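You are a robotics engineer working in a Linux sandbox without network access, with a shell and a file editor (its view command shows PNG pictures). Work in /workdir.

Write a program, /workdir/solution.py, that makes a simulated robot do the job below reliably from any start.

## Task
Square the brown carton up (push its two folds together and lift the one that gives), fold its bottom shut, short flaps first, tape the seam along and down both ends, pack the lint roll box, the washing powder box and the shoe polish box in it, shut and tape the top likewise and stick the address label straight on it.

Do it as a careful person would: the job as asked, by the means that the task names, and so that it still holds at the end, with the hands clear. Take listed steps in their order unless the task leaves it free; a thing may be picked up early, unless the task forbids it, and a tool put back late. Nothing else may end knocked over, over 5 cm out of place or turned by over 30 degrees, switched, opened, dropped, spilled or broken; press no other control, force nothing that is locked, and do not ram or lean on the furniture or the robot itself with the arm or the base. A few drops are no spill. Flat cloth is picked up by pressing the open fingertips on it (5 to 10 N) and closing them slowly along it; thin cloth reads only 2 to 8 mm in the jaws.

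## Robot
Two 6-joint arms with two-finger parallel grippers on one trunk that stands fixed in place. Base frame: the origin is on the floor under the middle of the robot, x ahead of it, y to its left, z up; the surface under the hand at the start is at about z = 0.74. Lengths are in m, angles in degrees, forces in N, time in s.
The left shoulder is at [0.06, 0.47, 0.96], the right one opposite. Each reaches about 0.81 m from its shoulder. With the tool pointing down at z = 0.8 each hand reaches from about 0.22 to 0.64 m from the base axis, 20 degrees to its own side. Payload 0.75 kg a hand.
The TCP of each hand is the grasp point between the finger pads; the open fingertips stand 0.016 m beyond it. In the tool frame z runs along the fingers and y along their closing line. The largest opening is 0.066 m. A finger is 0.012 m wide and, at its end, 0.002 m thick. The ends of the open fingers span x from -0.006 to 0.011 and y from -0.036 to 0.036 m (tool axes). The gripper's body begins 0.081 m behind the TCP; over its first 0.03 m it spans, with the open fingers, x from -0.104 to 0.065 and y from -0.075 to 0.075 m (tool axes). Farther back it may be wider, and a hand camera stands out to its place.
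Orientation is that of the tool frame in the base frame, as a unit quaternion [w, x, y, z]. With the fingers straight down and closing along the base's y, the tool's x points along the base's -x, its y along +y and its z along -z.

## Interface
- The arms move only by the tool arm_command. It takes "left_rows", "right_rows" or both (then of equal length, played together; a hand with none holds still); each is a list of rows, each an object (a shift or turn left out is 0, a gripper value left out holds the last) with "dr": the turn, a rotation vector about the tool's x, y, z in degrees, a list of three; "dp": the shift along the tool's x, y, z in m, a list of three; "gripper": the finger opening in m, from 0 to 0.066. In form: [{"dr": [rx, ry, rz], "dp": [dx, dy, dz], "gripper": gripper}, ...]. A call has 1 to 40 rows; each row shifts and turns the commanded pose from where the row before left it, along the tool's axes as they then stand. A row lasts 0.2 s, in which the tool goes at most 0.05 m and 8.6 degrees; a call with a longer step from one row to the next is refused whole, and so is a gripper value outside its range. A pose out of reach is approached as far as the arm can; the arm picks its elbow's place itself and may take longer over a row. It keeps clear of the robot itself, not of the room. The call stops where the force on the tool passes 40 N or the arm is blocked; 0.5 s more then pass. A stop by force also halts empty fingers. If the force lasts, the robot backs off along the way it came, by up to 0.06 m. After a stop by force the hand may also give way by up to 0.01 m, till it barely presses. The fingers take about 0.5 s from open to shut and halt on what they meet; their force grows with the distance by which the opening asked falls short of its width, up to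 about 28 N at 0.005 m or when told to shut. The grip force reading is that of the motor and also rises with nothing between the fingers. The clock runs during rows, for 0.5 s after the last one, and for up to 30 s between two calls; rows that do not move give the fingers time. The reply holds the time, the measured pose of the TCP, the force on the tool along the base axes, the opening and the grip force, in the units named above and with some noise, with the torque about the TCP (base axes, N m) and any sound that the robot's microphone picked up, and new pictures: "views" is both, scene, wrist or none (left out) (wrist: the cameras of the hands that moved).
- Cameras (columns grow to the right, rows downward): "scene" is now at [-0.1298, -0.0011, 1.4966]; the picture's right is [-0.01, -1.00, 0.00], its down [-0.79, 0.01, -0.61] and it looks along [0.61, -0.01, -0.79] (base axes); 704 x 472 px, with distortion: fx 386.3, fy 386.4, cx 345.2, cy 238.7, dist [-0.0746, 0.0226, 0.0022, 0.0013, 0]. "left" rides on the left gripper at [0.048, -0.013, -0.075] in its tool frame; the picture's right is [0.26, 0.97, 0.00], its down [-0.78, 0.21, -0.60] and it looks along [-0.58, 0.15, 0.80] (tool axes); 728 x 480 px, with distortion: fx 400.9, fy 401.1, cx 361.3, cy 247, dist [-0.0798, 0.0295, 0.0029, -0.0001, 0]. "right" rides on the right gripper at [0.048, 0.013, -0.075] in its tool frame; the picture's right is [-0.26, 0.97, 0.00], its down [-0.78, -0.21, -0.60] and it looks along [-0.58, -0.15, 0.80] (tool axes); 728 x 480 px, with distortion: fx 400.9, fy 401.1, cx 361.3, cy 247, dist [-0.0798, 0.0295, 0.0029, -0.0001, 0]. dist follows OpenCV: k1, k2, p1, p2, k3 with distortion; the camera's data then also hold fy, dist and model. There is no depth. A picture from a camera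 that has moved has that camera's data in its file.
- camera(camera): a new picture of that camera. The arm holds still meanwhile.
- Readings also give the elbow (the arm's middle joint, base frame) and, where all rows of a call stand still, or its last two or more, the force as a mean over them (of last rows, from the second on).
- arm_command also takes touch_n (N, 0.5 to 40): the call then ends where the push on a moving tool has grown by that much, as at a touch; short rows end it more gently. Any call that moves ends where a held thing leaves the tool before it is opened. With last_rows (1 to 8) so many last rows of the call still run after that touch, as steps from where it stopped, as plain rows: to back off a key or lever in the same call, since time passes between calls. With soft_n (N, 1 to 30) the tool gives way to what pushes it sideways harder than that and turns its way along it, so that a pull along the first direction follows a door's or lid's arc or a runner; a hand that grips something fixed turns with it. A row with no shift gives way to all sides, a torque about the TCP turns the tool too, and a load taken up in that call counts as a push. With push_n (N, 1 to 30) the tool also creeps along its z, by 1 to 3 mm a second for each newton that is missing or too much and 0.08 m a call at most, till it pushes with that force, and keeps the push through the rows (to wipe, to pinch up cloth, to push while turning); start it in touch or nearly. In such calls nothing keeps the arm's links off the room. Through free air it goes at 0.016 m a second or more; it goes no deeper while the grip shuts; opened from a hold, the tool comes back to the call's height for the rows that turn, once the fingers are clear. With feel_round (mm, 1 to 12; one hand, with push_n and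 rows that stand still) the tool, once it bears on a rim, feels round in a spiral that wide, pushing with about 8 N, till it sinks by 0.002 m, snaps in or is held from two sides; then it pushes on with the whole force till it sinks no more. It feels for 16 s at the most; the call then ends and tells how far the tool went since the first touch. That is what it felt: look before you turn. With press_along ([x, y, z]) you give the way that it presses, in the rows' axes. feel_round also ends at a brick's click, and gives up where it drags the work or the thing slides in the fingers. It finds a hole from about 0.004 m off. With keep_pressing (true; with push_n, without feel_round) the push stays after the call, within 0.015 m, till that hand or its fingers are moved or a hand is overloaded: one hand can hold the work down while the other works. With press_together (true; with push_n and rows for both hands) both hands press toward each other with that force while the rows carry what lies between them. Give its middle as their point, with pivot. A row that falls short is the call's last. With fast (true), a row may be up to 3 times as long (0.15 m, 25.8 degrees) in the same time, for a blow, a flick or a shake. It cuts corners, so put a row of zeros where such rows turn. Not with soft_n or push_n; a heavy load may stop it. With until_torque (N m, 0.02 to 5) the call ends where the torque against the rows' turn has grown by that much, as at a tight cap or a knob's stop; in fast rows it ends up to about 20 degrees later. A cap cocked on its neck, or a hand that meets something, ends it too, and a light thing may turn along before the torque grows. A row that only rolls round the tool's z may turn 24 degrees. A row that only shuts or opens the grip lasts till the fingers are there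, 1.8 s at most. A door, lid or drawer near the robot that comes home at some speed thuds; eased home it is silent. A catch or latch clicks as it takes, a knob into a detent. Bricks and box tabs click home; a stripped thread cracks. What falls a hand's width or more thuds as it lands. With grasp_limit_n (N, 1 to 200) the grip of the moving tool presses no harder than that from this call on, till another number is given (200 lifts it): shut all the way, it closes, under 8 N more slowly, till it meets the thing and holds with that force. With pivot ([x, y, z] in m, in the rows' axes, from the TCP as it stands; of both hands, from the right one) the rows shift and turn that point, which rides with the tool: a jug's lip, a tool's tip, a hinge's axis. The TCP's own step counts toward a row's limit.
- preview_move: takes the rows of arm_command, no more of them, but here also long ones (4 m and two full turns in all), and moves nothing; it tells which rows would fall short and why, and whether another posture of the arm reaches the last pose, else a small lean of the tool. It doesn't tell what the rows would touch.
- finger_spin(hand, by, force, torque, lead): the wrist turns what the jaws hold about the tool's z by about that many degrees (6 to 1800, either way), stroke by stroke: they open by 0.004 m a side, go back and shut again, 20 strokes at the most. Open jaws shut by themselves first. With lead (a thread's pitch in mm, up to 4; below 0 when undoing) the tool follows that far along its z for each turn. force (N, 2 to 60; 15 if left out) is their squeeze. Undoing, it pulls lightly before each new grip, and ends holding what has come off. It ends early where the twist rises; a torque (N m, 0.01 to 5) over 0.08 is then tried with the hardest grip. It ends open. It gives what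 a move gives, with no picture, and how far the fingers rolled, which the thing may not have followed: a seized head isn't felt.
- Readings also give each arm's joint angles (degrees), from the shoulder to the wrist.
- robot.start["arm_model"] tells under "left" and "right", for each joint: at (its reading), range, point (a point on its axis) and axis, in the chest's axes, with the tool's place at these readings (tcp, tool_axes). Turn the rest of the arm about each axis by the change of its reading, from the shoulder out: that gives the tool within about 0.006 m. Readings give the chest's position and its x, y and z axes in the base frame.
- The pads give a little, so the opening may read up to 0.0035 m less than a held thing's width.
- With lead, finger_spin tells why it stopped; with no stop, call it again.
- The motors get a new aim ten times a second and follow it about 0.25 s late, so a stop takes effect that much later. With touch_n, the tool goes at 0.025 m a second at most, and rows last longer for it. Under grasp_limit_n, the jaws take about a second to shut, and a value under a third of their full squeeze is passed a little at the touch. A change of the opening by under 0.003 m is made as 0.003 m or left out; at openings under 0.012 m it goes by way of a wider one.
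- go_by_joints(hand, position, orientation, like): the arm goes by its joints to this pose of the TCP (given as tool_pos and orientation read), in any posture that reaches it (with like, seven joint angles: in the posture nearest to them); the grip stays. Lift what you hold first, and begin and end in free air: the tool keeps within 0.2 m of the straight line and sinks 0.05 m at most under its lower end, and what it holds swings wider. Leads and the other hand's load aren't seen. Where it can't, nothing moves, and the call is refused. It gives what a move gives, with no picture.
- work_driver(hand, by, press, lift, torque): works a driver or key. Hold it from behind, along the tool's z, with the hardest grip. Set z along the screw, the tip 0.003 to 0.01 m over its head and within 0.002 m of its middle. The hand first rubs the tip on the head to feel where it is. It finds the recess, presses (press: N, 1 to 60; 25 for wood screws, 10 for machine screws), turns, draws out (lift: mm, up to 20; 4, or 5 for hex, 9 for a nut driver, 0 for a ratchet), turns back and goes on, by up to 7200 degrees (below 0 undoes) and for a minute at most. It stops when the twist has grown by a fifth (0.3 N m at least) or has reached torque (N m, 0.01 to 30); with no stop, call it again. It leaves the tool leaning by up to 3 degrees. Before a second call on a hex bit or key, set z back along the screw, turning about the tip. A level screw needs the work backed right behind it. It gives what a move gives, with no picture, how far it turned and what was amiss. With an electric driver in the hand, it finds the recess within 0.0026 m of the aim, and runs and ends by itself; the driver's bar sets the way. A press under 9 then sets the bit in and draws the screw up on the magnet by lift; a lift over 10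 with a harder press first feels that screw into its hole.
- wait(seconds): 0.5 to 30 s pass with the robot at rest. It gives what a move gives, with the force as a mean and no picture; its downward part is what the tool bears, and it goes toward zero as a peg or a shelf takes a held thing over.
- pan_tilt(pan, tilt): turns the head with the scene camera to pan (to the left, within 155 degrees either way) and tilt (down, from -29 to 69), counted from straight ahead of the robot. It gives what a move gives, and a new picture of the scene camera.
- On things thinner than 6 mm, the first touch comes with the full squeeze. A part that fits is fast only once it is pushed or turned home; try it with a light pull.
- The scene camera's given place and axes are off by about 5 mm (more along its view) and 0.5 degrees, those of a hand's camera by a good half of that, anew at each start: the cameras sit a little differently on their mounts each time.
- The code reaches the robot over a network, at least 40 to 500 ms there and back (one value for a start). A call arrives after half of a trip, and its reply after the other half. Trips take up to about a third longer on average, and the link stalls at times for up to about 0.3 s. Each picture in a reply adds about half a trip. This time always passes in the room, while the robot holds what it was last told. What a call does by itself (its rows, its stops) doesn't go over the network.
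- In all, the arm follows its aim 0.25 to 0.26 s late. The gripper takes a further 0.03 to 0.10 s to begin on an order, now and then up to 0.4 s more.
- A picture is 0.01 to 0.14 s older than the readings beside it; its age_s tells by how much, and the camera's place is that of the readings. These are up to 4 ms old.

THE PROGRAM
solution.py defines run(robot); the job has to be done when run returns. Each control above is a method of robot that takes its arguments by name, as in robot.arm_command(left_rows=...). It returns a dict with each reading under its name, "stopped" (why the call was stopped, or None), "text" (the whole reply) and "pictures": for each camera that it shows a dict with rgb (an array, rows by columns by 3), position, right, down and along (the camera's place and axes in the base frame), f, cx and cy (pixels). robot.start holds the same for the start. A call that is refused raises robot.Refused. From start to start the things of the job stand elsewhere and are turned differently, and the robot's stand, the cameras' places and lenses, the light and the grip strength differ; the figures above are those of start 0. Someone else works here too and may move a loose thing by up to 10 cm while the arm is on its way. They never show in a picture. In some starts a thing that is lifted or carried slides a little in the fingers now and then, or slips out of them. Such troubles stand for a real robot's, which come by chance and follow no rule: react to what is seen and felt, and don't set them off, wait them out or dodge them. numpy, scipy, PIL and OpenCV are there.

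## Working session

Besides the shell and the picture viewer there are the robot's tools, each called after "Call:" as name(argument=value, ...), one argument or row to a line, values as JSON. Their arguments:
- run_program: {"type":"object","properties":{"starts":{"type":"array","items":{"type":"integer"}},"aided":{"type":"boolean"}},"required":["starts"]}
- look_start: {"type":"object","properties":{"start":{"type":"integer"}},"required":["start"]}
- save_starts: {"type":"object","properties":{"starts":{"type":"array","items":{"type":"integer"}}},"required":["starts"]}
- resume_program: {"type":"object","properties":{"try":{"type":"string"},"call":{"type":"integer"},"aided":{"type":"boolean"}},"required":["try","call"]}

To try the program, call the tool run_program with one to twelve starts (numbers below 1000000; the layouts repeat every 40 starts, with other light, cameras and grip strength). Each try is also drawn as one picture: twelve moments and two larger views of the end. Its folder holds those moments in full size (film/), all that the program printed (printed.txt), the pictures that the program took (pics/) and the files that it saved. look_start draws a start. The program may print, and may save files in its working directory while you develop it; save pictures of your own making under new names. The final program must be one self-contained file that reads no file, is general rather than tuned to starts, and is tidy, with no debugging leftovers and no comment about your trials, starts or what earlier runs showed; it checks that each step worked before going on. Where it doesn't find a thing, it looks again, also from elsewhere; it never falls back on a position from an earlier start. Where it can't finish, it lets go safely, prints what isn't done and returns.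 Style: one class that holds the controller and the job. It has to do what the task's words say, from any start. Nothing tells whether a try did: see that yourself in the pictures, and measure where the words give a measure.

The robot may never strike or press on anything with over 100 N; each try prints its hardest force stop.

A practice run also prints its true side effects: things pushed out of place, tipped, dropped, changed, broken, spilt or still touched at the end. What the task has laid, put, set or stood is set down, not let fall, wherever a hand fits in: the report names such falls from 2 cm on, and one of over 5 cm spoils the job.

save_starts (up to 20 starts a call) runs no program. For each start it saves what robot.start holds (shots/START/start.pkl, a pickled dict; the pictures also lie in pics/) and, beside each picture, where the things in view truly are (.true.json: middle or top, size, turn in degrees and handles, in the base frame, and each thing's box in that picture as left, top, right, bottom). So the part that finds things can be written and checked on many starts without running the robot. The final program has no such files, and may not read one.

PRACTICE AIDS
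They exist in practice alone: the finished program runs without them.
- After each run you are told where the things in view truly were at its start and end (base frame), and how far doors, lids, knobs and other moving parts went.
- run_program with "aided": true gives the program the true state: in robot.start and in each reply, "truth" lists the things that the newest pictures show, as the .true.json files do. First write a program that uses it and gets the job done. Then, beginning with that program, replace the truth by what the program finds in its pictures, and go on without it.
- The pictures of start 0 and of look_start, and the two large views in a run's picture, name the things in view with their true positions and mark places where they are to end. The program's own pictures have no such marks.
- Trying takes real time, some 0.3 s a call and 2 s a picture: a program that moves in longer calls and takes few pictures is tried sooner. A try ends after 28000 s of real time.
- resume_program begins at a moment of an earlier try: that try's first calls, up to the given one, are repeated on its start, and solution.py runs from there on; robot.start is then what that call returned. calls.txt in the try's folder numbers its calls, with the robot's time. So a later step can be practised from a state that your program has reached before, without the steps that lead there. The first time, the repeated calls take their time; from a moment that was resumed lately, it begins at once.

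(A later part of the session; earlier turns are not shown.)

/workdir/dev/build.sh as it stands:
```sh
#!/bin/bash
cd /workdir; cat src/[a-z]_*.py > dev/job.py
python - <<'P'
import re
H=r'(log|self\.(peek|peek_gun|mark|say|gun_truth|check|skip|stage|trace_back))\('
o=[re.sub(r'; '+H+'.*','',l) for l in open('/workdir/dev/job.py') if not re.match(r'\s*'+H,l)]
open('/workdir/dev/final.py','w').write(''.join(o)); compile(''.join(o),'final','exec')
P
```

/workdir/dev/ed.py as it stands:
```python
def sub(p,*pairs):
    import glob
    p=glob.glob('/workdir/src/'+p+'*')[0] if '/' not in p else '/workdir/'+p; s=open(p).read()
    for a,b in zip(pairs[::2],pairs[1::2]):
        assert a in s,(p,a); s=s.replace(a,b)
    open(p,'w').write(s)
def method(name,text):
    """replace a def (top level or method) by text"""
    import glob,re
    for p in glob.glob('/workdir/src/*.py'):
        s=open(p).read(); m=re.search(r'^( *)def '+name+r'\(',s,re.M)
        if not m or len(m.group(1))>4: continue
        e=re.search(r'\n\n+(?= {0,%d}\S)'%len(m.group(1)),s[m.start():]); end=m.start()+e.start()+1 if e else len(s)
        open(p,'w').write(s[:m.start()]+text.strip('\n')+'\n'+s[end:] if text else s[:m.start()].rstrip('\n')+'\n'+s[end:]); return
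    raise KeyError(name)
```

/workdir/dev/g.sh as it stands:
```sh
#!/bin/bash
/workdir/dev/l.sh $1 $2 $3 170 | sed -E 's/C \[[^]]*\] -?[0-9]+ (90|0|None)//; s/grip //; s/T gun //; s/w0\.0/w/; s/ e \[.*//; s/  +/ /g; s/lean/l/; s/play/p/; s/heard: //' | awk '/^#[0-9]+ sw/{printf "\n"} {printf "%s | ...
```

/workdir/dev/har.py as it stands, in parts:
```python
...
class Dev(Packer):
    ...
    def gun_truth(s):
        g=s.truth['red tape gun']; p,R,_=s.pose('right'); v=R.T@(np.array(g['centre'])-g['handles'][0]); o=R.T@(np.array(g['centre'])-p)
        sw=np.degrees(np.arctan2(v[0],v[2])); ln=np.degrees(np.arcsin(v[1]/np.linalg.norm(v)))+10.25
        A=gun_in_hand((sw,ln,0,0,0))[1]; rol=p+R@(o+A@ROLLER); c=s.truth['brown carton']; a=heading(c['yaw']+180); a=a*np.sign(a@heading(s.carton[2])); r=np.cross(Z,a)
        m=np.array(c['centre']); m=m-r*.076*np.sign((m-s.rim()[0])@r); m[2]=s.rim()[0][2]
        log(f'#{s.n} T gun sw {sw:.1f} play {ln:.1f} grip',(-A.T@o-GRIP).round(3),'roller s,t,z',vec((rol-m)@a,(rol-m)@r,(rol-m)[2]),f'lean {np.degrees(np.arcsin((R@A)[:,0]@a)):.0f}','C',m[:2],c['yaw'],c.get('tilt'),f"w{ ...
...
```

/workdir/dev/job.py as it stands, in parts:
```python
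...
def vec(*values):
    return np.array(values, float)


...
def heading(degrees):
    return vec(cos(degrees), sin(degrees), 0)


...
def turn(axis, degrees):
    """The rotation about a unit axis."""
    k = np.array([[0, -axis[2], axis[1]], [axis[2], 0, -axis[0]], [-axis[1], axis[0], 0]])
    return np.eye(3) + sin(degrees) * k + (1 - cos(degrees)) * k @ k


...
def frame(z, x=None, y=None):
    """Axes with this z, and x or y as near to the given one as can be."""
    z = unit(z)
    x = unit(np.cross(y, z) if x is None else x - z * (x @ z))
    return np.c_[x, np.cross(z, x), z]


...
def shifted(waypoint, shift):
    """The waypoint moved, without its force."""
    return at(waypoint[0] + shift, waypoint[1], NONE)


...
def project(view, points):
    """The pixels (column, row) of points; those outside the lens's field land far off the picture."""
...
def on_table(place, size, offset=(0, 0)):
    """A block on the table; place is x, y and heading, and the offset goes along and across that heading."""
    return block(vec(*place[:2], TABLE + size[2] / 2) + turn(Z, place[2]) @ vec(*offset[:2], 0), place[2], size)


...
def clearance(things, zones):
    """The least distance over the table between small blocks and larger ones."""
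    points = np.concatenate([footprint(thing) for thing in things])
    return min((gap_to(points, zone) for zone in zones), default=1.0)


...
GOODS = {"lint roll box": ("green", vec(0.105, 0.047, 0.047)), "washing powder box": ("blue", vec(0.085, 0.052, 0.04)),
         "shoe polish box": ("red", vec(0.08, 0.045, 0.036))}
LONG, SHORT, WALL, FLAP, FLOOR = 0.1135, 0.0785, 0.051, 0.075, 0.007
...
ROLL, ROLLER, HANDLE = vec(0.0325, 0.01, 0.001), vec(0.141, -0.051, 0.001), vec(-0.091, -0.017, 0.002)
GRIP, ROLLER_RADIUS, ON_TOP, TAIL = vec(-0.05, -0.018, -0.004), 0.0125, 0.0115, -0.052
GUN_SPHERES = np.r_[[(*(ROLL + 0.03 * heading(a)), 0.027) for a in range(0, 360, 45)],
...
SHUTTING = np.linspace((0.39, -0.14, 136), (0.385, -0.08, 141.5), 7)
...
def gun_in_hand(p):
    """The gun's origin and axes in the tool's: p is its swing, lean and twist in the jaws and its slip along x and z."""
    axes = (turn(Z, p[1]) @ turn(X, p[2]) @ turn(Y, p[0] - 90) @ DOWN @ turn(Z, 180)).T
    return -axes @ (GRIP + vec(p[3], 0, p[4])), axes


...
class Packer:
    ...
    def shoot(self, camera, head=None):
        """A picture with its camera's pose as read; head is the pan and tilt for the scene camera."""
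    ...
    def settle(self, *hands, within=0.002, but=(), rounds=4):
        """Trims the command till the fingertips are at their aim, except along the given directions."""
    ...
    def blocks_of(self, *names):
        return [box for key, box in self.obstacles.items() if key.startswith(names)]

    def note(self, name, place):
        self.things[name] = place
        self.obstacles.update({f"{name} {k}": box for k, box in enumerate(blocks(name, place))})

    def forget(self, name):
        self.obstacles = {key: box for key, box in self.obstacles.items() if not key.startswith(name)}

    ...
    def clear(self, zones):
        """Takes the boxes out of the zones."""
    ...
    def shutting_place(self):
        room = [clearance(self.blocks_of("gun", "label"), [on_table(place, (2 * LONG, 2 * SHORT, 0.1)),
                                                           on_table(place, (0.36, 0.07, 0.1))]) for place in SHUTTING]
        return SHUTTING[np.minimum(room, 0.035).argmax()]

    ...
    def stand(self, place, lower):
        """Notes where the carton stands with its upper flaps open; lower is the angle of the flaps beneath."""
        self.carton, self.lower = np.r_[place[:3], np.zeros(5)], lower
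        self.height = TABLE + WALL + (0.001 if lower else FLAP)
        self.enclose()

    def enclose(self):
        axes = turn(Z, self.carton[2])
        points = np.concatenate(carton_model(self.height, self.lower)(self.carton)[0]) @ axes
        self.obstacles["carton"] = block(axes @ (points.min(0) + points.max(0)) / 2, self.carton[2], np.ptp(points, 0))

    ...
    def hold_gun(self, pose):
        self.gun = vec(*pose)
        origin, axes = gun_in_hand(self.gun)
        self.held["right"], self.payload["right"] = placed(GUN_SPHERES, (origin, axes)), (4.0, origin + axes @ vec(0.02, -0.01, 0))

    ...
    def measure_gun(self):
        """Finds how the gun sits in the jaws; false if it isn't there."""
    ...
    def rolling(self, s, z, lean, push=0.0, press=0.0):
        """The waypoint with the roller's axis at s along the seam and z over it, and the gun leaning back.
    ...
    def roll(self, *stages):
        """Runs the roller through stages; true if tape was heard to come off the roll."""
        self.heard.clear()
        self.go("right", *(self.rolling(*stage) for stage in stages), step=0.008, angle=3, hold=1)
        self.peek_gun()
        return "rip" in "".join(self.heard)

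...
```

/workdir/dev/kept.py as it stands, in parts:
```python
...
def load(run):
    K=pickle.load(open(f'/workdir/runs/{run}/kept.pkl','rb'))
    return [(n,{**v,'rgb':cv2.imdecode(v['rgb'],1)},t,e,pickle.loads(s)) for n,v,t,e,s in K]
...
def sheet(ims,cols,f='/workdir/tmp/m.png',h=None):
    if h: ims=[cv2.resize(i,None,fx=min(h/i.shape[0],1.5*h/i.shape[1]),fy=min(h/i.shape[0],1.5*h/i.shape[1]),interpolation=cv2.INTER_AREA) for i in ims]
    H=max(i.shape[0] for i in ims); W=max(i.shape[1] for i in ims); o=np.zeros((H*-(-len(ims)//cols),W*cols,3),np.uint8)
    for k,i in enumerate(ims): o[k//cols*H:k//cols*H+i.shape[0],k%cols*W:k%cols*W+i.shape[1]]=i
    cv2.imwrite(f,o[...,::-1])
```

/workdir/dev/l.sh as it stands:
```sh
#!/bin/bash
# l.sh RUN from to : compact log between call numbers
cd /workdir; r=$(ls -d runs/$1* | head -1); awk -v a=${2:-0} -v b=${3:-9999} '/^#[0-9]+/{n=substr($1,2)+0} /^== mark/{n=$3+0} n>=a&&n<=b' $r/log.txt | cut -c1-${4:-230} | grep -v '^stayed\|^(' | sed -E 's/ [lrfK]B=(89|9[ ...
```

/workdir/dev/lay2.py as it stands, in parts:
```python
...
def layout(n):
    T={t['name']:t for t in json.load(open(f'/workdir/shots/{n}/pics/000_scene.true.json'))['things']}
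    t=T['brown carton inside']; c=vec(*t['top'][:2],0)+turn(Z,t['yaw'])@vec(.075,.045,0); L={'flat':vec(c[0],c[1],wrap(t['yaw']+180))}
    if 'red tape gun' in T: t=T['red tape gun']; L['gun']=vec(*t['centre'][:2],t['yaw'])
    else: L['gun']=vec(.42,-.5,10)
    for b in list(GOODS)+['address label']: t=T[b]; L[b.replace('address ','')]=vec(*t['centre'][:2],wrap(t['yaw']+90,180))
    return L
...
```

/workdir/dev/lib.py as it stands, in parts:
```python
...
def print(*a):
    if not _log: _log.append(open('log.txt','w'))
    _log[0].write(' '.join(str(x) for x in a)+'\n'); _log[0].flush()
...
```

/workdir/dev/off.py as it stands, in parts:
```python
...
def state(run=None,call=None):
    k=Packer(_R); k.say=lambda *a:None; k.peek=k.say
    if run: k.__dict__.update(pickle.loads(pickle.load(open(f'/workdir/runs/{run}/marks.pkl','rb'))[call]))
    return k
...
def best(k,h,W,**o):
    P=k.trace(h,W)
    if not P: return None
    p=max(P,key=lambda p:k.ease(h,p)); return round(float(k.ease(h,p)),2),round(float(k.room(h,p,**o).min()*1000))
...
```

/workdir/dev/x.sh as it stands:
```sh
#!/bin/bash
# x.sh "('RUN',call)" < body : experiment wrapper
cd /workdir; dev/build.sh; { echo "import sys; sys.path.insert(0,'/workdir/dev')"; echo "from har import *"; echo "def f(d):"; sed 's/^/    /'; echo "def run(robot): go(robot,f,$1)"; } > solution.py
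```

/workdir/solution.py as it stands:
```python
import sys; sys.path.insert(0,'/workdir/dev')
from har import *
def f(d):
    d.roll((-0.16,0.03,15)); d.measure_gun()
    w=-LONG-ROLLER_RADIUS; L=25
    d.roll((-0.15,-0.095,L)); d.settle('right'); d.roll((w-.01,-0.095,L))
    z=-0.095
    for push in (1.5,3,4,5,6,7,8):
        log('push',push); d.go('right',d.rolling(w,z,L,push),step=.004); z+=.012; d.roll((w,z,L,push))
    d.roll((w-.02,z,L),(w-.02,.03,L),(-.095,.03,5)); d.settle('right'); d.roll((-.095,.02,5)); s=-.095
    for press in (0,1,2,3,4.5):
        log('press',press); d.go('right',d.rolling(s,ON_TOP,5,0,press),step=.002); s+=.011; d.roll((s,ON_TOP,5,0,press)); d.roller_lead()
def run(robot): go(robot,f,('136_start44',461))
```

Call:
resume_program(
  try="136_start44",
  call=461,
  aided=true,
)

```text
start 44: the program ran to its end; ended at 927 s after 52 calls; force stops 0; side effects: post carton back bottom is still touched; post carton front bottom is still touched; post gun is still touched; picture: runs/137_start44/film.png
truly, at the start (base frame, m): lint roll box middle [0.339, 0.14, 0.763], turned -41.0 degrees; brown carton inside top [0.266, -0.085, 0.818], turned -95.0 degrees; washing powder box middle [0.515, -0.089, 0.76], turned 51.0 degrees; shoe polish box middle [0.523, -0.299, 0.758], turned -10.0 degrees; address label middle [0.465, 0.137, 0.815], turned -71.0 degrees; label feeder middle [0.49, 0.146, 0.777], turned -71.0 degrees; brown carton left top flap middle [0.398, -0.061, 0.748], turned to 0.0 degrees (shut 90.0, open 0.0); brown carton left wall middle [0.313, -0.054, 0.748], turned to 2.0 degrees (shut 90.0, open 0.0); brown carton back top flap middle [0.386, -0.245, 0.751], turned to 0.0 degrees (shut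 90.0, open 0.0); twin castor middle [0.455, 0.382, 0.784], turned -90.0 degrees; brown carton back wall middle [0.297, -0.238, 0.751], turned to 178.0 degrees (shut 90.0, open 0.0); brown carton front top flap middle [0.399, -0.096, 0.742], turned to 0.0 degrees (shut 90.0, open 0.0); brown carton left bottom flap middle [0.228, -0.046, 0.748], turned to 0.0 degrees (shut 90.0, open 0.0); twin castor middle [0.535, 0.382, 0.784], turned -90.0 degrees; brown carton back bottom flap middle [0.209, -0.231, 0.751], turned to 0.0 degrees (shut 90.0, open 0.0); red tape gun middle [0.373, -0.442, 0.769], turned -1.0 degrees
truly, at the end (base frame, m): brown carton middle [0.332, -0.208, 0.866], turned -39.0 degrees; lint roll box middle [0.306, 0.182, 0.763], turned -85.0 degrees; brown carton inside top [0.381, -0.149, 0.911], turned -39.0 degrees; washing powder box middle [0.601, -0.138, 0.76], turned 112.0 degrees; shoe polish box middle [0.548, -0.322, 0.758], turned -38.0 degrees; address label middle [0.465, 0.137, 0.815], turned -71.0 degrees; brown carton left bottom flap middle [0.326, -0.105, 0.913], turned to 90.0 degrees (shut 90.0, open 0.0); brown carton left wall middle [0.298, -0.08, 0.866], turned to 87.4 degrees (shut 90.0, open 0.0); brown carton front bottom flap middle [0.357, -0.179, 0.917], turned to 90.3 degrees (shut 90.0, open 0.0); brown carton back bottom flap middle [0.411, -0.123, 0.917], turned to 90.3 degrees (shut 90.0, open 0.0); red tape gun middle [0.467, -0.218, 1.067], turned 85.0 degrees; brown carton back wall middle [0.435, -0.094, 0.866], turned to 92.6 degrees (shut 90.0, open 0.0); brown carton left top flap middle [0.297, -0.08, 0.781], turned to -0.6 degrees (shut 90.0, open 0.0); brown carton front top flap middle [0.334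, -0.206, 0.778], turned to 3.5 degrees (shut 90.0, open 0.0); label feeder middle [0.49, 0.146, 0.777], turned -71.0 degrees; leaflet middle [0.743, -0.211, 0.873], turned -94.0 degrees
truly, parts that move: brown carton left top flap turns from 90 (shut) to 0 (open) degrees: 0 at the start, -0.6 to 0 on the way, -0.6 at the end; brown carton left wall turns from 90 (shut) to 0 (open) degrees: 2 at the start, 2 to 87.4 on the way, 87.4 at the end; brown carton back top flap turns from 90 (shut) to 0 (open) degrees: 0 at the start, 0 to 0 on the way, 0 at the end; brown carton back wall turns from 90 (shut) to 0 (open) degrees: 178 at the start, 92.6 to 178 on the way, 92.6 at the end; brown carton front top flap turns from 90 (shut) to 0 (open) degrees: 0 at the start, 0 to 4.1 on the way, 3.5 at the end; brown carton left bottom flap turns from 90 (shut) to 0 (open) degrees: 0 at the start, 0 to 90 on the way, 90 at the end; brown carton back bottom flap turns from 90 (shut) to 0 (open) degrees: 0 at the start, 0 to 90.3 on the way, 90.3 at the end; brown carton front bottom flap turns from 90 (shut) to 0 (open) degrees: 90.3 at the start, 90.3 to 90.3 on the way, 90.3 at the end
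```

```bash
cd /workdir; dev/g.sh 137 428 600
```

```text
#463 sw 45 p -.0 [-.015 -. -.009] [-.173 -.004 .035] l 13 w21 N20 F6.0,-8.0 | gun [46 -2.426 -.295 -.018 . ] .314 | 
#465 sw 45 p -.0 [-.015 -. -.009] [-.173 -.004 .035] l 13 w21 N20 F6.0,-8.0 | 
#467 sw 45 p .1 [-.014 -. -.008] [-.15 -.007 -.085] l 27 w21 N20 F-.2,-2.0 | 
#473 sw 45 p .3 [-.015 -.001 -.009] [-.134 -. -.088] l 28 w21 N20 F-6.9,-4.0 | push 1.5 | 
#476 sw 44 p -3.8 [-.015 .001 -.009] [-.131 -.001 -.079] l 26 w22 N20 F-2.3,-7.5 | push 3 | 
#479 sw 45 p -6.8 [-.015 .001 -.009] [-.131 . -.067] l 25 w23 N20 F-5.2,-5.5 | push 4 | 
#482 sw 45 p -9.4 [-.016 . -.009] [-.131 . -.056] l 24 w24 N20 F-1.6,-7.5 | push 5 | 
#485 sw 47 p -11 [-.016 -.001 -.008] [-.131 .007 -.045] l 24 w25 N20 F-1.3,-6.7 | push 6 | 
#488 sw 47 p -12 [-.016 -.001 -.009] [-.13 .007 -.035] l 24 w26 N20 F-2.9,-6.3 | push 7 | 
#491 sw 48 p -12 [-.017 -.002 -.008] [-.13 .009 -.025] l 24 w26 N20 F-5.4,-6.4 | push 8 | 
#494 sw 48 p -13 [-.016 -.002 -.008] [-.13 .009 -.013] l 24 w26 N20 F-6.6,-6.2 | 
#496 sw 38 p .0 [-.019 -.001 -.013] [-.098 -.023 .03 ] l 6 w21 N20 F-4.7,-.2 | 
#498 sw 38 p -.8 [-.02 . -.013] [-.1 -.023 .017] l 5 w21 N20 F-3.7,-2.5 | press 0 | 
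#501 sw 37 p -.6 [-.019 -. -.014] [-.088 -.023 .013] l 5 w21 N20 F-5.2,-1.5 | lead .000 .002 | press 1 | 
#504 sw 37 p -.3 [-.019 -. -.013] [-.079 -.024 .013] l 5 w21 N20 F-4.2,.6 | lead -.001 .002 | press 2 | 
#507 sw 37 p -.2 [-.019 . -.013] [-.066 -.024 .013] l 5 w21 N20 F-3.3,1.9 | lead -.000 .002 | press 3 | 
#510 sw 37 p -.1 [-.019 . -.013] [-.056 -.023 .013] l 5 w21 N20 F-3.2,1.1 | lead -.001 .001 | press 4.5 | 
#513 sw 37 p .2 [-.018 -. -.013] [-.047 -.022 .013] l 5 w21 N20 F-3.6,3.1 | lead -.004 .001 | 
```

```bash
cd /workdir; dev/x.sh "('136_start44',461)" <<'E'
d.roll((-0.16,0.03,15)); d.measure_gun(); log(d.carton[:4],d.truth['red tape gun'])
w=-LONG-ROLLER_RADIUS; L=20
d.roll((-0.15,-0.09,L)); d.settle('right'); z=-.09
for tw in (-15,-10,-5,0,5,10,15):
    d.gun[2]=tw; log('twist',tw)
    d.go('right',d.rolling(w-.012,z,L),d.rolling(w,z,L,3.5),step=.004)
    if d.roll((w,z+.02,L,3.5)): z+=.02
    d.go('right',d.rolling(w-.012,z+.01,L))
E
```

```text
(no output)
```

Call:
resume_program(
  try="136_start44",
  call=461,
  aided=true,
)

```text
start 44: the program ran to its end; ended at 913 s after 35 calls; force stops 0; side effects: post carton back bottom is still touched; post carton front bottom is still touched; post gun is still touched; picture: runs/138_start44/film.png
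truly, at the start (base frame, m): lint roll box middle [0.339, 0.14, 0.763], turned -41.0 degrees; brown carton inside top [0.266, -0.085, 0.818], turned -95.0 degrees; washing powder box middle [0.515, -0.089, 0.76], turned 51.0 degrees; shoe polish box middle [0.523, -0.299, 0.758], turned -10.0 degrees; address label middle [0.465, 0.137, 0.815], turned -71.0 degrees; label feeder middle [0.49, 0.146, 0.777], turned -71.0 degrees; brown carton left top flap middle [0.398, -0.061, 0.748], turned to 0.0 degrees (shut 90.0, open 0.0); brown carton left wall middle [0.313, -0.054, 0.748], turned to 2.0 degrees (shut 90.0, open 0.0); brown carton back top flap middle [0.386, -0.245, 0.751], turned to 0.0 degrees (shut 90.0, open 0.0); twin castor middle [0.455, 0.382, 0.784], turned -90.0 degrees; brown carton back wall middle [0.297, -0.238, 0.751], turned to 178.0 degrees (shut 90.0, open 0.0); brown carton front top flap middle [0.399, -0.096, 0.742], turned to 0.0 degrees (shut 90.0, open 0.0); brown carton left bottom flap middle [0.228, -0.046, 0.748], turned to 0.0 degrees (shut 90.0, open 0.0); twin castor middle [0.535, 0.382, 0.784], turned -90.0 degrees; brown carton back bottom flap middle [0.209, -0.231, 0.751], turned to 0.0 degrees (shut 90.0, open 0.0); red tape gun middle [0.373, -0.442, 0.769], turned -1.0 degrees
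truly, at the end (base frame, m): brown carton middle [0.331, -0.207, 0.866], turned -39.0 degrees; lint roll box middle [0.306, 0.182, 0.763], turned -85.0 degrees; brown carton inside top [0.38, -0.147, 0.911], turned -39.0 degrees; washing powder box middle [0.601, -0.138, 0.76], turned 112.0 degrees; shoe polish box middle [0.548, -0.322, 0.758], turned -38.0 degrees; address label middle [0.465, 0.137, 0.815], turned -71.0 degrees; brown carton left bottom flap middle [0.324, -0.104, 0.913], turned to 90.0 degrees (shut 90.0, open 0.0); brown carton left wall middle [0.296, -0.078, 0.866], turned to 87.4 degrees (shut 90.0, open 0.0); brown carton front bottom flap middle [0.355, -0.177, 0.917], turned to 90.3 degrees (shut 90.0, open 0.0); brown carton back bottom flap middle [0.409, -0.122, 0.917], turned to 90.3 degrees (shut 90.0, open 0.0); red tape gun middle [0.565, -0.297, 0.939], turned 117.0 degrees; brown carton back wall middle [0.433, -0.092, 0.866], turned to 92.6 degrees (shut 90.0, open 0.0); brown carton left top flap middle [0.295, -0.078, 0.782], turned to -0.6 degrees (shut 90.0, open 0.0); brown carton front top flap middle [0.332, -0.205, 0.778], turned to 3.0 degrees (shut 90.0, open 0.0); leaflet middle [0.743, -0.211, 0.873], turned -94.0 degrees; label feeder middle [0.49, 0.146, 0.777], turned -71.0 degrees
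truly, parts that move: brown carton left top flap turns from 90 (shut) to 0 (open) degrees: 0 at the start, -0.6 to 0 on the way, -0.6 at the end; brown carton left wall turns from 90 (shut) to 0 (open) degrees: 2 at the start, 2 to 87.4 on the way, 87.4 at the end; brown carton back top flap turns from 90 (shut) to 0 (open) degrees: 0 at the start, 0 to 0 on the way, 0 at the end; brown carton back wall turns from 90 (shut) to 0 (open) degrees: 178 at the start, 92.6 to 178 on the way, 92.6 at the end; brown carton front top flap turns from 90 (shut) to 0 (open) degrees: 0 at the start, 0 to 3.9 on the way, 3 at the end; brown carton left bottom flap turns from 90 (shut) to 0 (open) degrees: 0 at the start, 0 to 90 on the way, 90 at the end; brown carton back bottom flap turns from 90 (shut) to 0 (open) degrees: 0 at the start, 0 to 90.3 on the way, 90.3 at the end; brown carton front bottom flap turns from 90 (shut) to 0 (open) degrees: 90.3 at the start, 90.3 to 90.3 on the way, 90.3 at the end
```

```bash
cd /workdir; dev/g.sh 138 428 600; grep handles runs/138*/log.txt
```

```text
#463 sw 45 p .8 [-.014 -.001 -.009] [-.171 -.004 .037] l 14 w21 N20 F6.0,-8.0 | gun [46 -1.641 -.684 -.019 -. ] .304 | 
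#465 sw 45 p .8 [-.014 -.001 -.009] [-.171 -.004 .037] l 14 w21 N20 F6.0,-8.0 | [.389 -.148 140 -3.524] {'name': 'red tape gun' 'centre': [.579 -.309 1.081] 'size': [.307 .125 .058] 'yaw': 137 'tilt': 91 'foot_top_z': [.917 | 
#467 sw 45 p .4 [-.014 -. -.009] [-.149 -.003 -.079] l 22 w21 N20 F-.3,-1.9 | twist -15 | 
#471 sw 52 p -5.8 [-.015 .001 -.006] [-.131 .025 -.07 ] l 21 w23 N20 F-3.7,-7.3 | twist -10 | 
#475 sw 54 p -6.5 [-.016 .002 -.007] [-.132 .031 -.07 ] l 20 w23 N20 F-3.7,-7.3 | twist -5 | 
#479 sw 53 p -6.7 [-.019 . -.007] [-.128 .027 -.072] l 21 w23 N20 F-3.6,-6.9 | twist 0 | 
#483 sw 48 p -7.6 [-.023 .001 -.009] [-.129 .008 -.079] l 20 w23 N20 F-4.3,-7.8 | twist 5 | 
#487 sw 41 p -8.2 [-.024 -. -.011] [-.132 -.014 -.082] l 19 w23 N20 F-5.3,-6.9 | twist 10 | 
#491 sw 37 p -7.3 [-.028 -. -.012] [-.133 -.029 -.085] l 18 w23 N20 F-4.9,-7.9 | twist 15 | 
#495 sw 36 p -6.9 [-.029 -.001 -.013] [-.134 -.031 -.088] l 18 w23 N20 F-4.2,-7.3 | 
[  0.389  -0.148 140.774  -3.524] {'name': 'red tape gun', 'centre': [0.579, -0.309, 1.081], 'size': [0.307, 0.125, 0.058], 'yaw': 137.0, 'tilt': 91, 'foot_top_z': [0.917, 1.245], 'handles': [[0.583, -0.314, 1.176]]}
```

```bash
cd /workdir/dev; ls ../runs/137_start44/film | tail -4; python - <<'E'
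from off import *
import glob
ims=[]
for r in ('137','138'):
    im=cv2.imread(f'/workdir/runs/{r}_start44/film.png')[...,::-1]; print(im.shape); ims.append(im[-480:])
sheet([cv2.resize(i,None,fx=.8,fy=.8,interpolation=cv2.INTER_AREA) for i in ims],1)
E
```

```text
08_914s.png
09_917s.png
10_923s.png
11_927s.png
(1000, 1280, 3)
(1000, 1280, 3)
```

View /workdir/tmp/m.png

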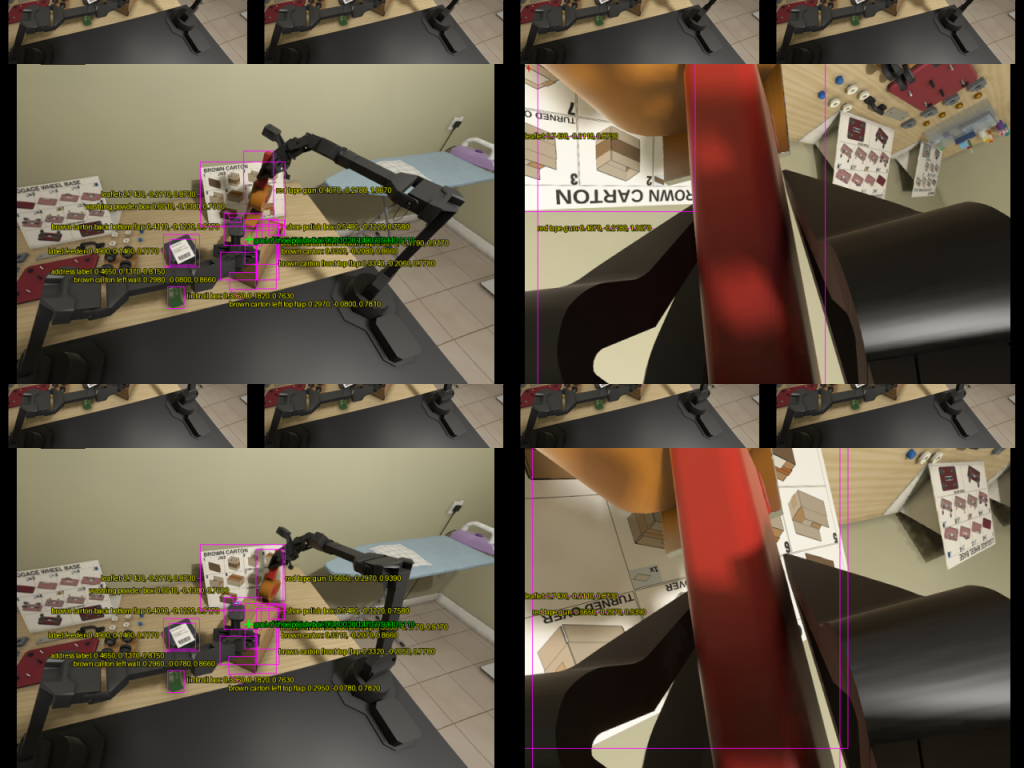

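```bash
cd /workdir/dev; python - <<'E'
from off import *
ims=[]
for r,c in (('137',513),('137',494),('136',509)):
    n,v,t,e,s=min(load(r+'_start44'),key=lambda k:abs(k[0]-c)); u=project(v,vec(*t['red tape gun']['centre'])*.4+.6*vec(*s[0][:2],.9)).astype(int); q=80
    ims.append(cv2.resize(v['rgb'][max(0,u[1]-q):u[1]+q,u[0]-q:u[0]+q],None,fx=2.6,fy=2.6,interpolation=cv2.INTER_CUBIC))
sheet(ims,3)
E
cd ..; grep -l 'rip' runs/*/log.txt | tr '\n' ' ' | sed 's/runs\///g; s/\/log.txt//g; s/_start/:/g'
```

```text
061:0 062:0 063:0 066:0 067:0 069:0 088:0 095:0 097:0 098:0 099:0 101:0 102:0 103:0 104:0 105:0 106:0 107:0 108:0 109:0 110:0 111:0 125:0 126:0 130:24 130:36 132:0 132:24 132:36 132:7 133:72 133:79 134:42 134:44 134:7 134:72 134:79 135:44 136:44 137:44 138:44 
```

View /workdir/tmp/m.png

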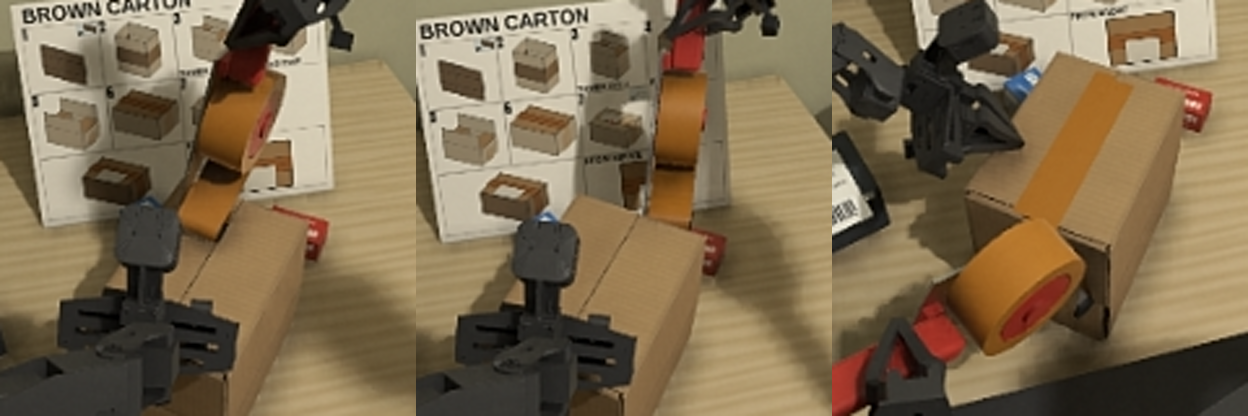

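```bash
cd /workdir; dev/x.sh "('136_start44',461)" <<'E'
d.roll((-0.16,0.03,15)); d.measure_gun(); d.spy=0
m,al,ri=d.rim()
def W(s,z,lean,press,tilt):
    o,a=gun_in_hand(d.gun)
    return at(m+s*al+z*Z,turn(al,tilt)@frame(heading(d.carton[2]+90),x=al*sin(lean)-Z*cos(lean))@a.T,o+a@ROLLER,-press*Z)
for lean,press,tilt in ((0,1.5,0),(0,2.5,0),(0,3.5,0),(0,5,0),(0,7,0),(0,3.5,3),(0,3.5,-3),(0,3.5,6),(0,3.5,-6),(0,5,6),(0,5,-6),(0,5,10),(0,5,-10)):
    d.go('right',W(-.09,.1,5,0,0),W(-.09,.025,lean,0,tilt)); d.settle('right'); d.heard.clear()
    d.go('right',W(-.09,ON_TOP,lean,0,tilt),step=.002); d.go('right',W(-.09,ON_TOP,lean,press/2,tilt),W(-.09,ON_TOP,lean,press,tilt),hold=1); h=list(d.heard); d.heard.clear()
    d.go('right',W(-.06,ON_TOP,lean,press,tilt),step=.008,hold=1); d.shoot('scene'); d.gun_truth(); log('press',press,'tilt',tilt,h,d.heard)
E
```

```text
(no output)
```

Call:
resume_program(
  try="136_start44",
  call=461,
  aided=true,
)

```text
start 44: the program ran to its end; ended at 1013 s after 91 calls; force stops 0; side effects: post carton back bottom is still touched; post carton front bottom is still touched; post gun is still touched; picture: runs/139_start44/film.png
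truly, at the start (base frame, m): lint roll box middle [0.339, 0.14, 0.763], turned -41.0 degrees; brown carton inside top [0.266, -0.085, 0.818], turned -95.0 degrees; washing powder box middle [0.515, -0.089, 0.76], turned 51.0 degrees; shoe polish box middle [0.523, -0.299, 0.758], turned -10.0 degrees; address label middle [0.465, 0.137, 0.815], turned -71.0 degrees; label feeder middle [0.49, 0.146, 0.777], turned -71.0 degrees; brown carton left top flap middle [0.398, -0.061, 0.748], turned to 0.0 degrees (shut 90.0, open 0.0); brown carton left wall middle [0.313, -0.054, 0.748], turned to 2.0 degrees (shut 90.0, open 0.0); brown carton back top flap middle [0.386, -0.245, 0.751], turned to 0.0 degrees (shut 90.0, open 0.0); twin castor middle [0.455, 0.382, 0.784], turned -90.0 degrees; brown carton back wall middle [0.297, -0.238, 0.751], turned to 178.0 degrees (shut 90.0, open 0.0); brown carton front top flap middle [0.399, -0.096, 0.742], turned to 0.0 degrees (shut 90.0, open 0.0); brown carton left bottom flap middle [0.228, -0.046, 0.748], turned to 0.0 degrees (shut 90.0, open 0.0); twin castor middle [0.535, 0.382, 0.784], turned -90.0 degrees; brown carton back bottom flap middle [0.209, -0.231, 0.751], turned to 0.0 degrees (shut 90.0, open 0.0); red tape gun middle [0.373, -0.442, 0.769], turned -1.0 degrees
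truly, at the end (base frame, m): brown carton middle [0.333, -0.208, 0.866], turned -39.0 degrees; lint roll box middle [0.306, 0.182, 0.763], turned -85.0 degrees; brown carton inside top [0.382, -0.149, 0.911], turned -39.0 degrees; washing powder box middle [0.601, -0.138, 0.76], turned 112.0 degrees; shoe polish box middle [0.548, -0.322, 0.758], turned -38.0 degrees; address label middle [0.465, 0.137, 0.815], turned -71.0 degrees; brown carton left bottom flap middle [0.327, -0.105, 0.913], turned to 90.0 degrees (shut 90.0, open 0.0); brown carton left wall middle [0.298, -0.079, 0.866], turned to 87.4 degrees (shut 90.0, open 0.0); brown carton front bottom flap middle [0.357, -0.178, 0.917], turned to 90.3 degrees (shut 90.0, open 0.0); brown carton back bottom flap middle [0.411, -0.123, 0.917], turned to 90.3 degrees (shut 90.0, open 0.0); red tape gun middle [0.457, -0.24, 1.069], turned 68.0 degrees; brown carton back wall middle [0.436, -0.093, 0.866], turned to 92.6 degrees (shut 90.0, open 0.0); brown carton left top flap middle [0.298, -0.079, 0.781], turned to -0.6 degrees (shut 90.0, open 0.0); brown carton front top flap middle [0.334, -0.206, 0.778], turned to 2.8 degrees (shut 90.0, open 0.0); label feeder middle [0.49, 0.146, 0.777], turned -71.0 degrees; leaflet middle [0.743, -0.211, 0.873], turned -94.0 degrees
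truly, parts that move: brown carton left top flap turns from 90 (shut) to 0 (open) degrees: 0 at the start, -0.6 to 0 on the way, -0.6 at the end; brown carton left wall turns from 90 (shut) to 0 (open) degrees: 2 at the start, 2 to 87.4 on the way, 87.4 at the end; brown carton back top flap turns from 90 (shut) to 0 (open) degrees: 0 at the start, 0 to 0 on the way, 0 at the end; brown carton back wall turns from 90 (shut) to 0 (open) degrees: 178 at the start, 92.6 to 178 on the way, 92.6 at the end; brown carton front top flap turns from 90 (shut) to 0 (open) degrees: 0 at the start, 0 to 3.9 on the way, 2.8 at the end; brown carton left bottom flap turns from 90 (shut) to 0 (open) degrees: 0 at the start, 0 to 90 on the way, 90 at the end; brown carton back bottom flap turns from 90 (shut) to 0 (open) degrees: 0 at the start, 0 to 90.3 on the way, 90.3 at the end; brown carton front bottom flap turns from 90 (shut) to 0 (open) degrees: 90.3 at the start, 90.3 to 90.3 on the way, 90.3 at the end
```

```bash
cd /workdir; dev/g.sh 139 466 600 | sed 's/| #[0-9]* \(rip\|snap\).*//'
```

```text
#474 sw 45 p .2 [-.013 . -.009] [-.056 -.003 .022] l 3 w21 N20 F-3.4,-2.8 | press 1.5 tilt 0 [] [] | 
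#480 sw 45 p .6 [-.014 -.001 -.008] [-.056 . .015] l 3 w21 N20 F-4.2,-1.5 | press 2.5 tilt 0 [] [] 
#485 sw 43 p .1 [-.018 -. -.009] [-.059 -.006 .011] l 2 w21 N20 F-2.9,.5 | press 3.5 tilt 0 [] ['rip'] 
#491 sw 44 p .2 [-.019 -. -.009] [-.06 -.004 .011] l 2 w21 N20 F-4.6,1.7 | press 5 tilt 0 [] ['rip'] 
#497 sw 44 p .3 [-.019 -. -.009] [-.061 -.003 .011] l 2 w21 N20 F-3.8,5.5 | press 7 tilt 0 ['rip'] ['heard: rip'] 
#502 sw 44 p .2 [-.018 . -.009] [-.058 -.002 .011] l 2 w21 N19 F-3.1,1.8 | press 3.5 tilt 3 [] [] 
#507 sw 43 p .5 [-.019 -. -.009] [-.058 -.006 .012] l 2 w21 N20 F-4.3,1.4 | press 3.5 tilt -3 [] ['rip'] 
#513 sw 44 p .4 [-.019 -. -.009] [-.059 -.003 .012] l 2 w21 N20 F-3.0,3.8 | press 3.5 tilt 6 ['rip'] ['heard: rip'] 
#519 sw 44 p .8 [-.018 -. -.009] [-.055 -.004 .013] l 3 w21 N20 F-3.9,1.5 | press 3.5 tilt -6 ['rip'] ['heard: rip'] 
#525 sw 44 p .6 [-.018 -. -.009] [-.059 -.001 .012] l 3 w21 N20 F-4.6,5.0 | press 5 tilt 6 ['rip'] ['heard: rip'] 
#534 sw 44 p .5 [-.018 -. -.009] [-.062 -.003 .013] l 3 w21 N20 F-3.5,1.8 | press 5 tilt -6 [] ['rip'] 
#543 sw 44 p .5 [-.019 . -.009] [-.061 -.003 .013] l 2 w21 N20 F-3.2,1.0 | press 5 tilt 10 [] [] 
#552 sw 44 p .4 [-.018 . -.009] [-.058 -.003 .013] l 3 w21 N20 F-3.1,7.2 | press 5 tilt -10 ['rip'] ['heard: rip'] | 
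```

```bash
cd /workdir/dev; python - <<'E'
import pickle,glob
for r in sorted(glob.glob('/workdir/runs/13[0-4]_*/marks.pkl')):
    M=pickle.load(open(r,'rb')); o=[round(s['reading']['right_finger_force']) for s in map(pickle.loads,M.values()) if s.get('gun') is not None]
    if o: print(r.split('/')[-2],max(o),end='; ')
E
cd ..; dev/x.sh "('136_start44',461)" <<'E'
d.roll((-0.16,0.03,15)); d.measure_gun(); d.spy=0
w=-LONG-ROLLER_RADIUS; L=16; al=d.rim()[1]; d.gun[2]=-4
for back,push in ((.01,2.5),(.02,2.5),(.03,2.5),(.02,4)):
    d.roll((-0.16,-0.07,L)); d.settle('right'); o=[]
    for z in np.arange(-.07,-.009,.012):
        d.heard.clear(); d.go('right',shifted(d.rolling(w,z,L,push),-(back+.005*push)*al),hold=1,step=.04)
        d.aim['right']=(*d.aim['right'][:2],d.rolling(w,z,L,push)[2])
        d.go('right',d.rolling(w,z,L,push),step=.06,hold=1); o.append(''.join(d.heard)[7:])
    d.shoot('scene'); d.gun_truth(); log('TAP',back,push,o)
E
```

```text
130_start24 33; 130_start36 33; 131_start0 28; 132_start0 28; 132_start24 33; 132_start36 25; 132_start7 22; 133_start72 33; 133_start79 28; 134_start42 22; 134_start44 20; 134_start7 21; 134_start72 33; 134_start79 28; 
```

Call:
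resume_program(
  try="136_start44",
  call=461,
  aided=true,
)

```text
start 44: the program ran to its end; ended at 948 s after 60 calls; force stops 0; side effects: post carton back bottom is still touched; post carton front bottom is still touched; post gun is still touched; picture: runs/140_start44/film.png
truly, at the start (base frame, m): lint roll box middle [0.339, 0.14, 0.763], turned -41.0 degrees; brown carton inside top [0.266, -0.085, 0.818], turned -95.0 degrees; washing powder box middle [0.515, -0.089, 0.76], turned 51.0 degrees; shoe polish box middle [0.523, -0.299, 0.758], turned -10.0 degrees; address label middle [0.465, 0.137, 0.815], turned -71.0 degrees; label feeder middle [0.49, 0.146, 0.777], turned -71.0 degrees; brown carton left top flap middle [0.398, -0.061, 0.748], turned to 0.0 degrees (shut 90.0, open 0.0); brown carton left wall middle [0.313, -0.054, 0.748], turned to 2.0 degrees (shut 90.0, open 0.0); brown carton back top flap middle [0.386, -0.245, 0.751], turned to 0.0 degrees (shut 90.0, open 0.0); twin castor middle [0.455, 0.382, 0.784], turned -90.0 degrees; brown carton back wall middle [0.297, -0.238, 0.751], turned to 178.0 degrees (shut 90.0, open 0.0); brown carton front top flap middle [0.399, -0.096, 0.742], turned to 0.0 degrees (shut 90.0, open 0.0); brown carton left bottom flap middle [0.228, -0.046, 0.748], turned to 0.0 degrees (shut 90.0, open 0.0); twin castor middle [0.535, 0.382, 0.784], turned -90.0 degrees; brown carton back bottom flap middle [0.209, -0.231, 0.751], turned to 0.0 degrees (shut 90.0, open 0.0); red tape gun middle [0.373, -0.442, 0.769], turned -1.0 degrees
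truly, at the end (base frame, m): brown carton middle [0.318, -0.191, 0.866], turned -37.0 degrees; lint roll box middle [0.306, 0.182, 0.763], turned -85.0 degrees; brown carton inside top [0.364, -0.129, 0.911], turned -37.0 degrees; washing powder box middle [0.601, -0.138, 0.76], turned 112.0 degrees; shoe polish box middle [0.548, -0.322, 0.758], turned -38.0 degrees; address label middle [0.465, 0.137, 0.815], turned -71.0 degrees; brown carton left bottom flap middle [0.307, -0.088, 0.913], turned to 90.0 degrees (shut 90.0, open 0.0); brown carton front bottom flap middle [0.341, -0.16, 0.917], turned to 90.3 degrees (shut 90.0, open 0.0); brown carton back bottom flap middle [0.392, -0.102, 0.917], turned to 90.3 degrees (shut 90.0, open 0.0); brown carton left wall middle [0.277, -0.064, 0.866], turned to 87.4 degrees (shut 90.0, open 0.0); brown carton back wall middle [0.415, -0.072, 0.866], turned to 92.6 degrees (shut 90.0, open 0.0); red tape gun middle [0.544, -0.265, 1.005], turned 123.0 degrees; brown carton right bottom flap middle [0.427, -0.174, 0.908], turned to 98.4 degrees (shut 90.0, open 0.0); brown carton left top flap middle [0.277, -0.064, 0.782], turned to -0.6 degrees (shut 90.0, open 0.0); brown carton right wall middle [0.457, -0.198, 0.866], turned to 87.4 degrees (shut 90.0, open 0.0); brown carton front top flap middle [0.319, -0.19, 0.778], turned to 1.2 degrees (shut 90.0, open 0.0)
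truly, parts that move: brown carton left top flap turns from 90 (shut) to 0 (open) degrees: 0 at the start, -0.6 to 0 on the way, -0.6 at the end; brown carton left wall turns from 90 (shut) to 0 (open) degrees: 2 at the start, 2 to 87.4 on the way, 87.4 at the end; brown carton back top flap turns from 90 (shut) to 0 (open) degrees: 0 at the start, 0 to 0 on the way, 0 at the end; brown carton back wall turns from 90 (shut) to 0 (open) degrees: 178 at the start, 92.6 to 178 on the way, 92.6 at the end; brown carton front top flap turns from 90 (shut) to 0 (open) degrees: 0 at the start, 0 to 3.9 on the way, 1.2 at the end; brown carton left bottom flap turns from 90 (shut) to 0 (open) degrees: 0 at the start, 0 to 90 on the way, 90 at the end; brown carton back bottom flap turns from 90 (shut) to 0 (open) degrees: 0 at the start, 0 to 90.3 on the way, 90.3 at the end; brown carton front bottom flap turns from 90 (shut) to 0 (open) degrees: 90.3 at the start, 90.3 to 90.3 on the way, 90.3 at the end
```

```bash
cd /workdir; dev/g.sh 140 466 600 | sed 's/| #[0-9]* \(rip\|snap\).*//'
```

```text
#470 rip | 
#479 sw 41 p -3.3 [-.021 .001 -.009] [-.128 -.01 -.011] l 19 w22 N20 F-9.4,-2.8 | TAP .01 2.5 ['' 'rip' '' '' 'rip' ''] 
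#493 sw 40 p -3.4 [-.029 .001 -.009] [-.13 -.011 -.019] l 18 w22 N20 F-8.6,-1.8 | TAP .02 2.5 ['' '' '' '' '' 'rip'] 
#507 sw 39 p -2.0 [-.032 . -.009] [-.129 -.011 -.018] l 20 w22 N20 F-9.4,-1.3 | TAP .03 2.5 ['' '' '' '' '' ''] | 
#521 sw 40 p -4.6 [-.042 .001 -.009] [-.129 -.016 -.029] l 20 w22 N20 F-9.1,-1.9 | TAP .02 4 ['' '' '' '' '' ''] | 
```

```bash
cd /workdir/dev && export OMP_NUM_THREADS=1 && python - <<'E'
from ed import *
sub('c_','vec(-0.05, -0.018, -0.004)','vec(-0.066, -0.018, -0.003)')
E
./build.sh; cat > /tmp/a.py <<'E'
import sys; sys.path.insert(0,'/workdir/dev')
from off import *
from lay2 import layout
k=state('136_start44',461)
for n in GOODS: k.forget(n)
k.forget('label')
for x in (.37,.39,.41):
  for y in (-.08,-.11,-.14,-.17):
    o=[]
    for yaw in (130,136,142,148):
      r=[]
      for lower in (0,90):
        k.stand(vec(x,y,yaw),lower); k.carton[4:]=90; k.enclose()
        for sw in range(10,70,2):
            k.hold_gun((sw,0,0,-.015,0))
            b=best(k,'right',[k.rolling(.11,.012,-45),k.rolling(.14,-.02,-64),k.rolling(.126,-.052,-64,-4.8)],ignore=['carton'],partner=False)
            if b and b[0]>.1: break
        r.append(f'{sw}'+(f'({b[1]})' if b and b[1]<12 else ''))
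      o.append(f'{yaw}:'+'/'.join(r))
    print(x,y,*o)
o=[]
for n in range(40):
    k=state(); [k.note(a,p) for a,p in layout(n).items()]
    room=[clearance(k.blocks_of("gun"), [on_table(place, (2 * LONG, 2 * SHORT, 0.1)),on_table(place, (0.36, 0.07, 0.1))]) for place in SHUTTING[:1]]
    o.append(f'{k.shutting_place()[1]*100:.0f}:{room[0]*1000:.0f}')
print(*o)
E
python /tmp/a.py
```

```text
0.37 -0.08 130:66/64 136:56/52 142:44(-11)/40(-4) 148:32(-30)/28(-19)
0.37 -0.11 130:58/54 136:46(11)/44 142:36(-12)/32(-4) 148:22(-24)/18(-13)
0.37 -0.14 130:50/46 136:38/34 142:26(-6)/22(5) 148:14(-20)/10(-9)
0.37 -0.17 130:40/36 136:30/24 142:16(6)/12 148:10(-16)/10(-16)
0.39 -0.08 130:66/64 136:54/52 142:42(10)/40 148:30(-9)/26(0)
0.39 -0.11 130:58/54 136:46/42 142:34(10)/30 148:22(-7)/18(2)
0.39 -0.14 130:48/46 136:38/34 142:26/20 148:12(4)/10(8)
0.39 -0.17 130:40/36 136:28/24 142:16/10 148:10(4)/10(4)
0.41 -0.08 130:66/62 136:54/50 142:42/38 148:30(10)/26
0.41 -0.11 130:56/54 136:44/42 142:32/30 148:20/16
0.41 -0.14 130:48/44 136:36/32 142:24/20 148:10/10
0.41 -0.17 130:40/36 136:28/24 142:14/10 148:10/10
-14:45 -14:94 -14:36 -14:90 -14:104 -14:139 -14:72 -14:104 -14:41 -14:139 -12:20 -14:139 -14:139 -14:64 -14:139 -14:151 -14:88 -14:68 -14:70 -14:58 -12:15 -14:111 -14:53 -14:139 -11:13 -14:45 -11:13 -14:115 -12:21 -12:24 -8:-5 -8:-5 -14:111 -14:139 -14:57 -8:-5 -14:139 -8:-5 -9:-5 -14:142
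```

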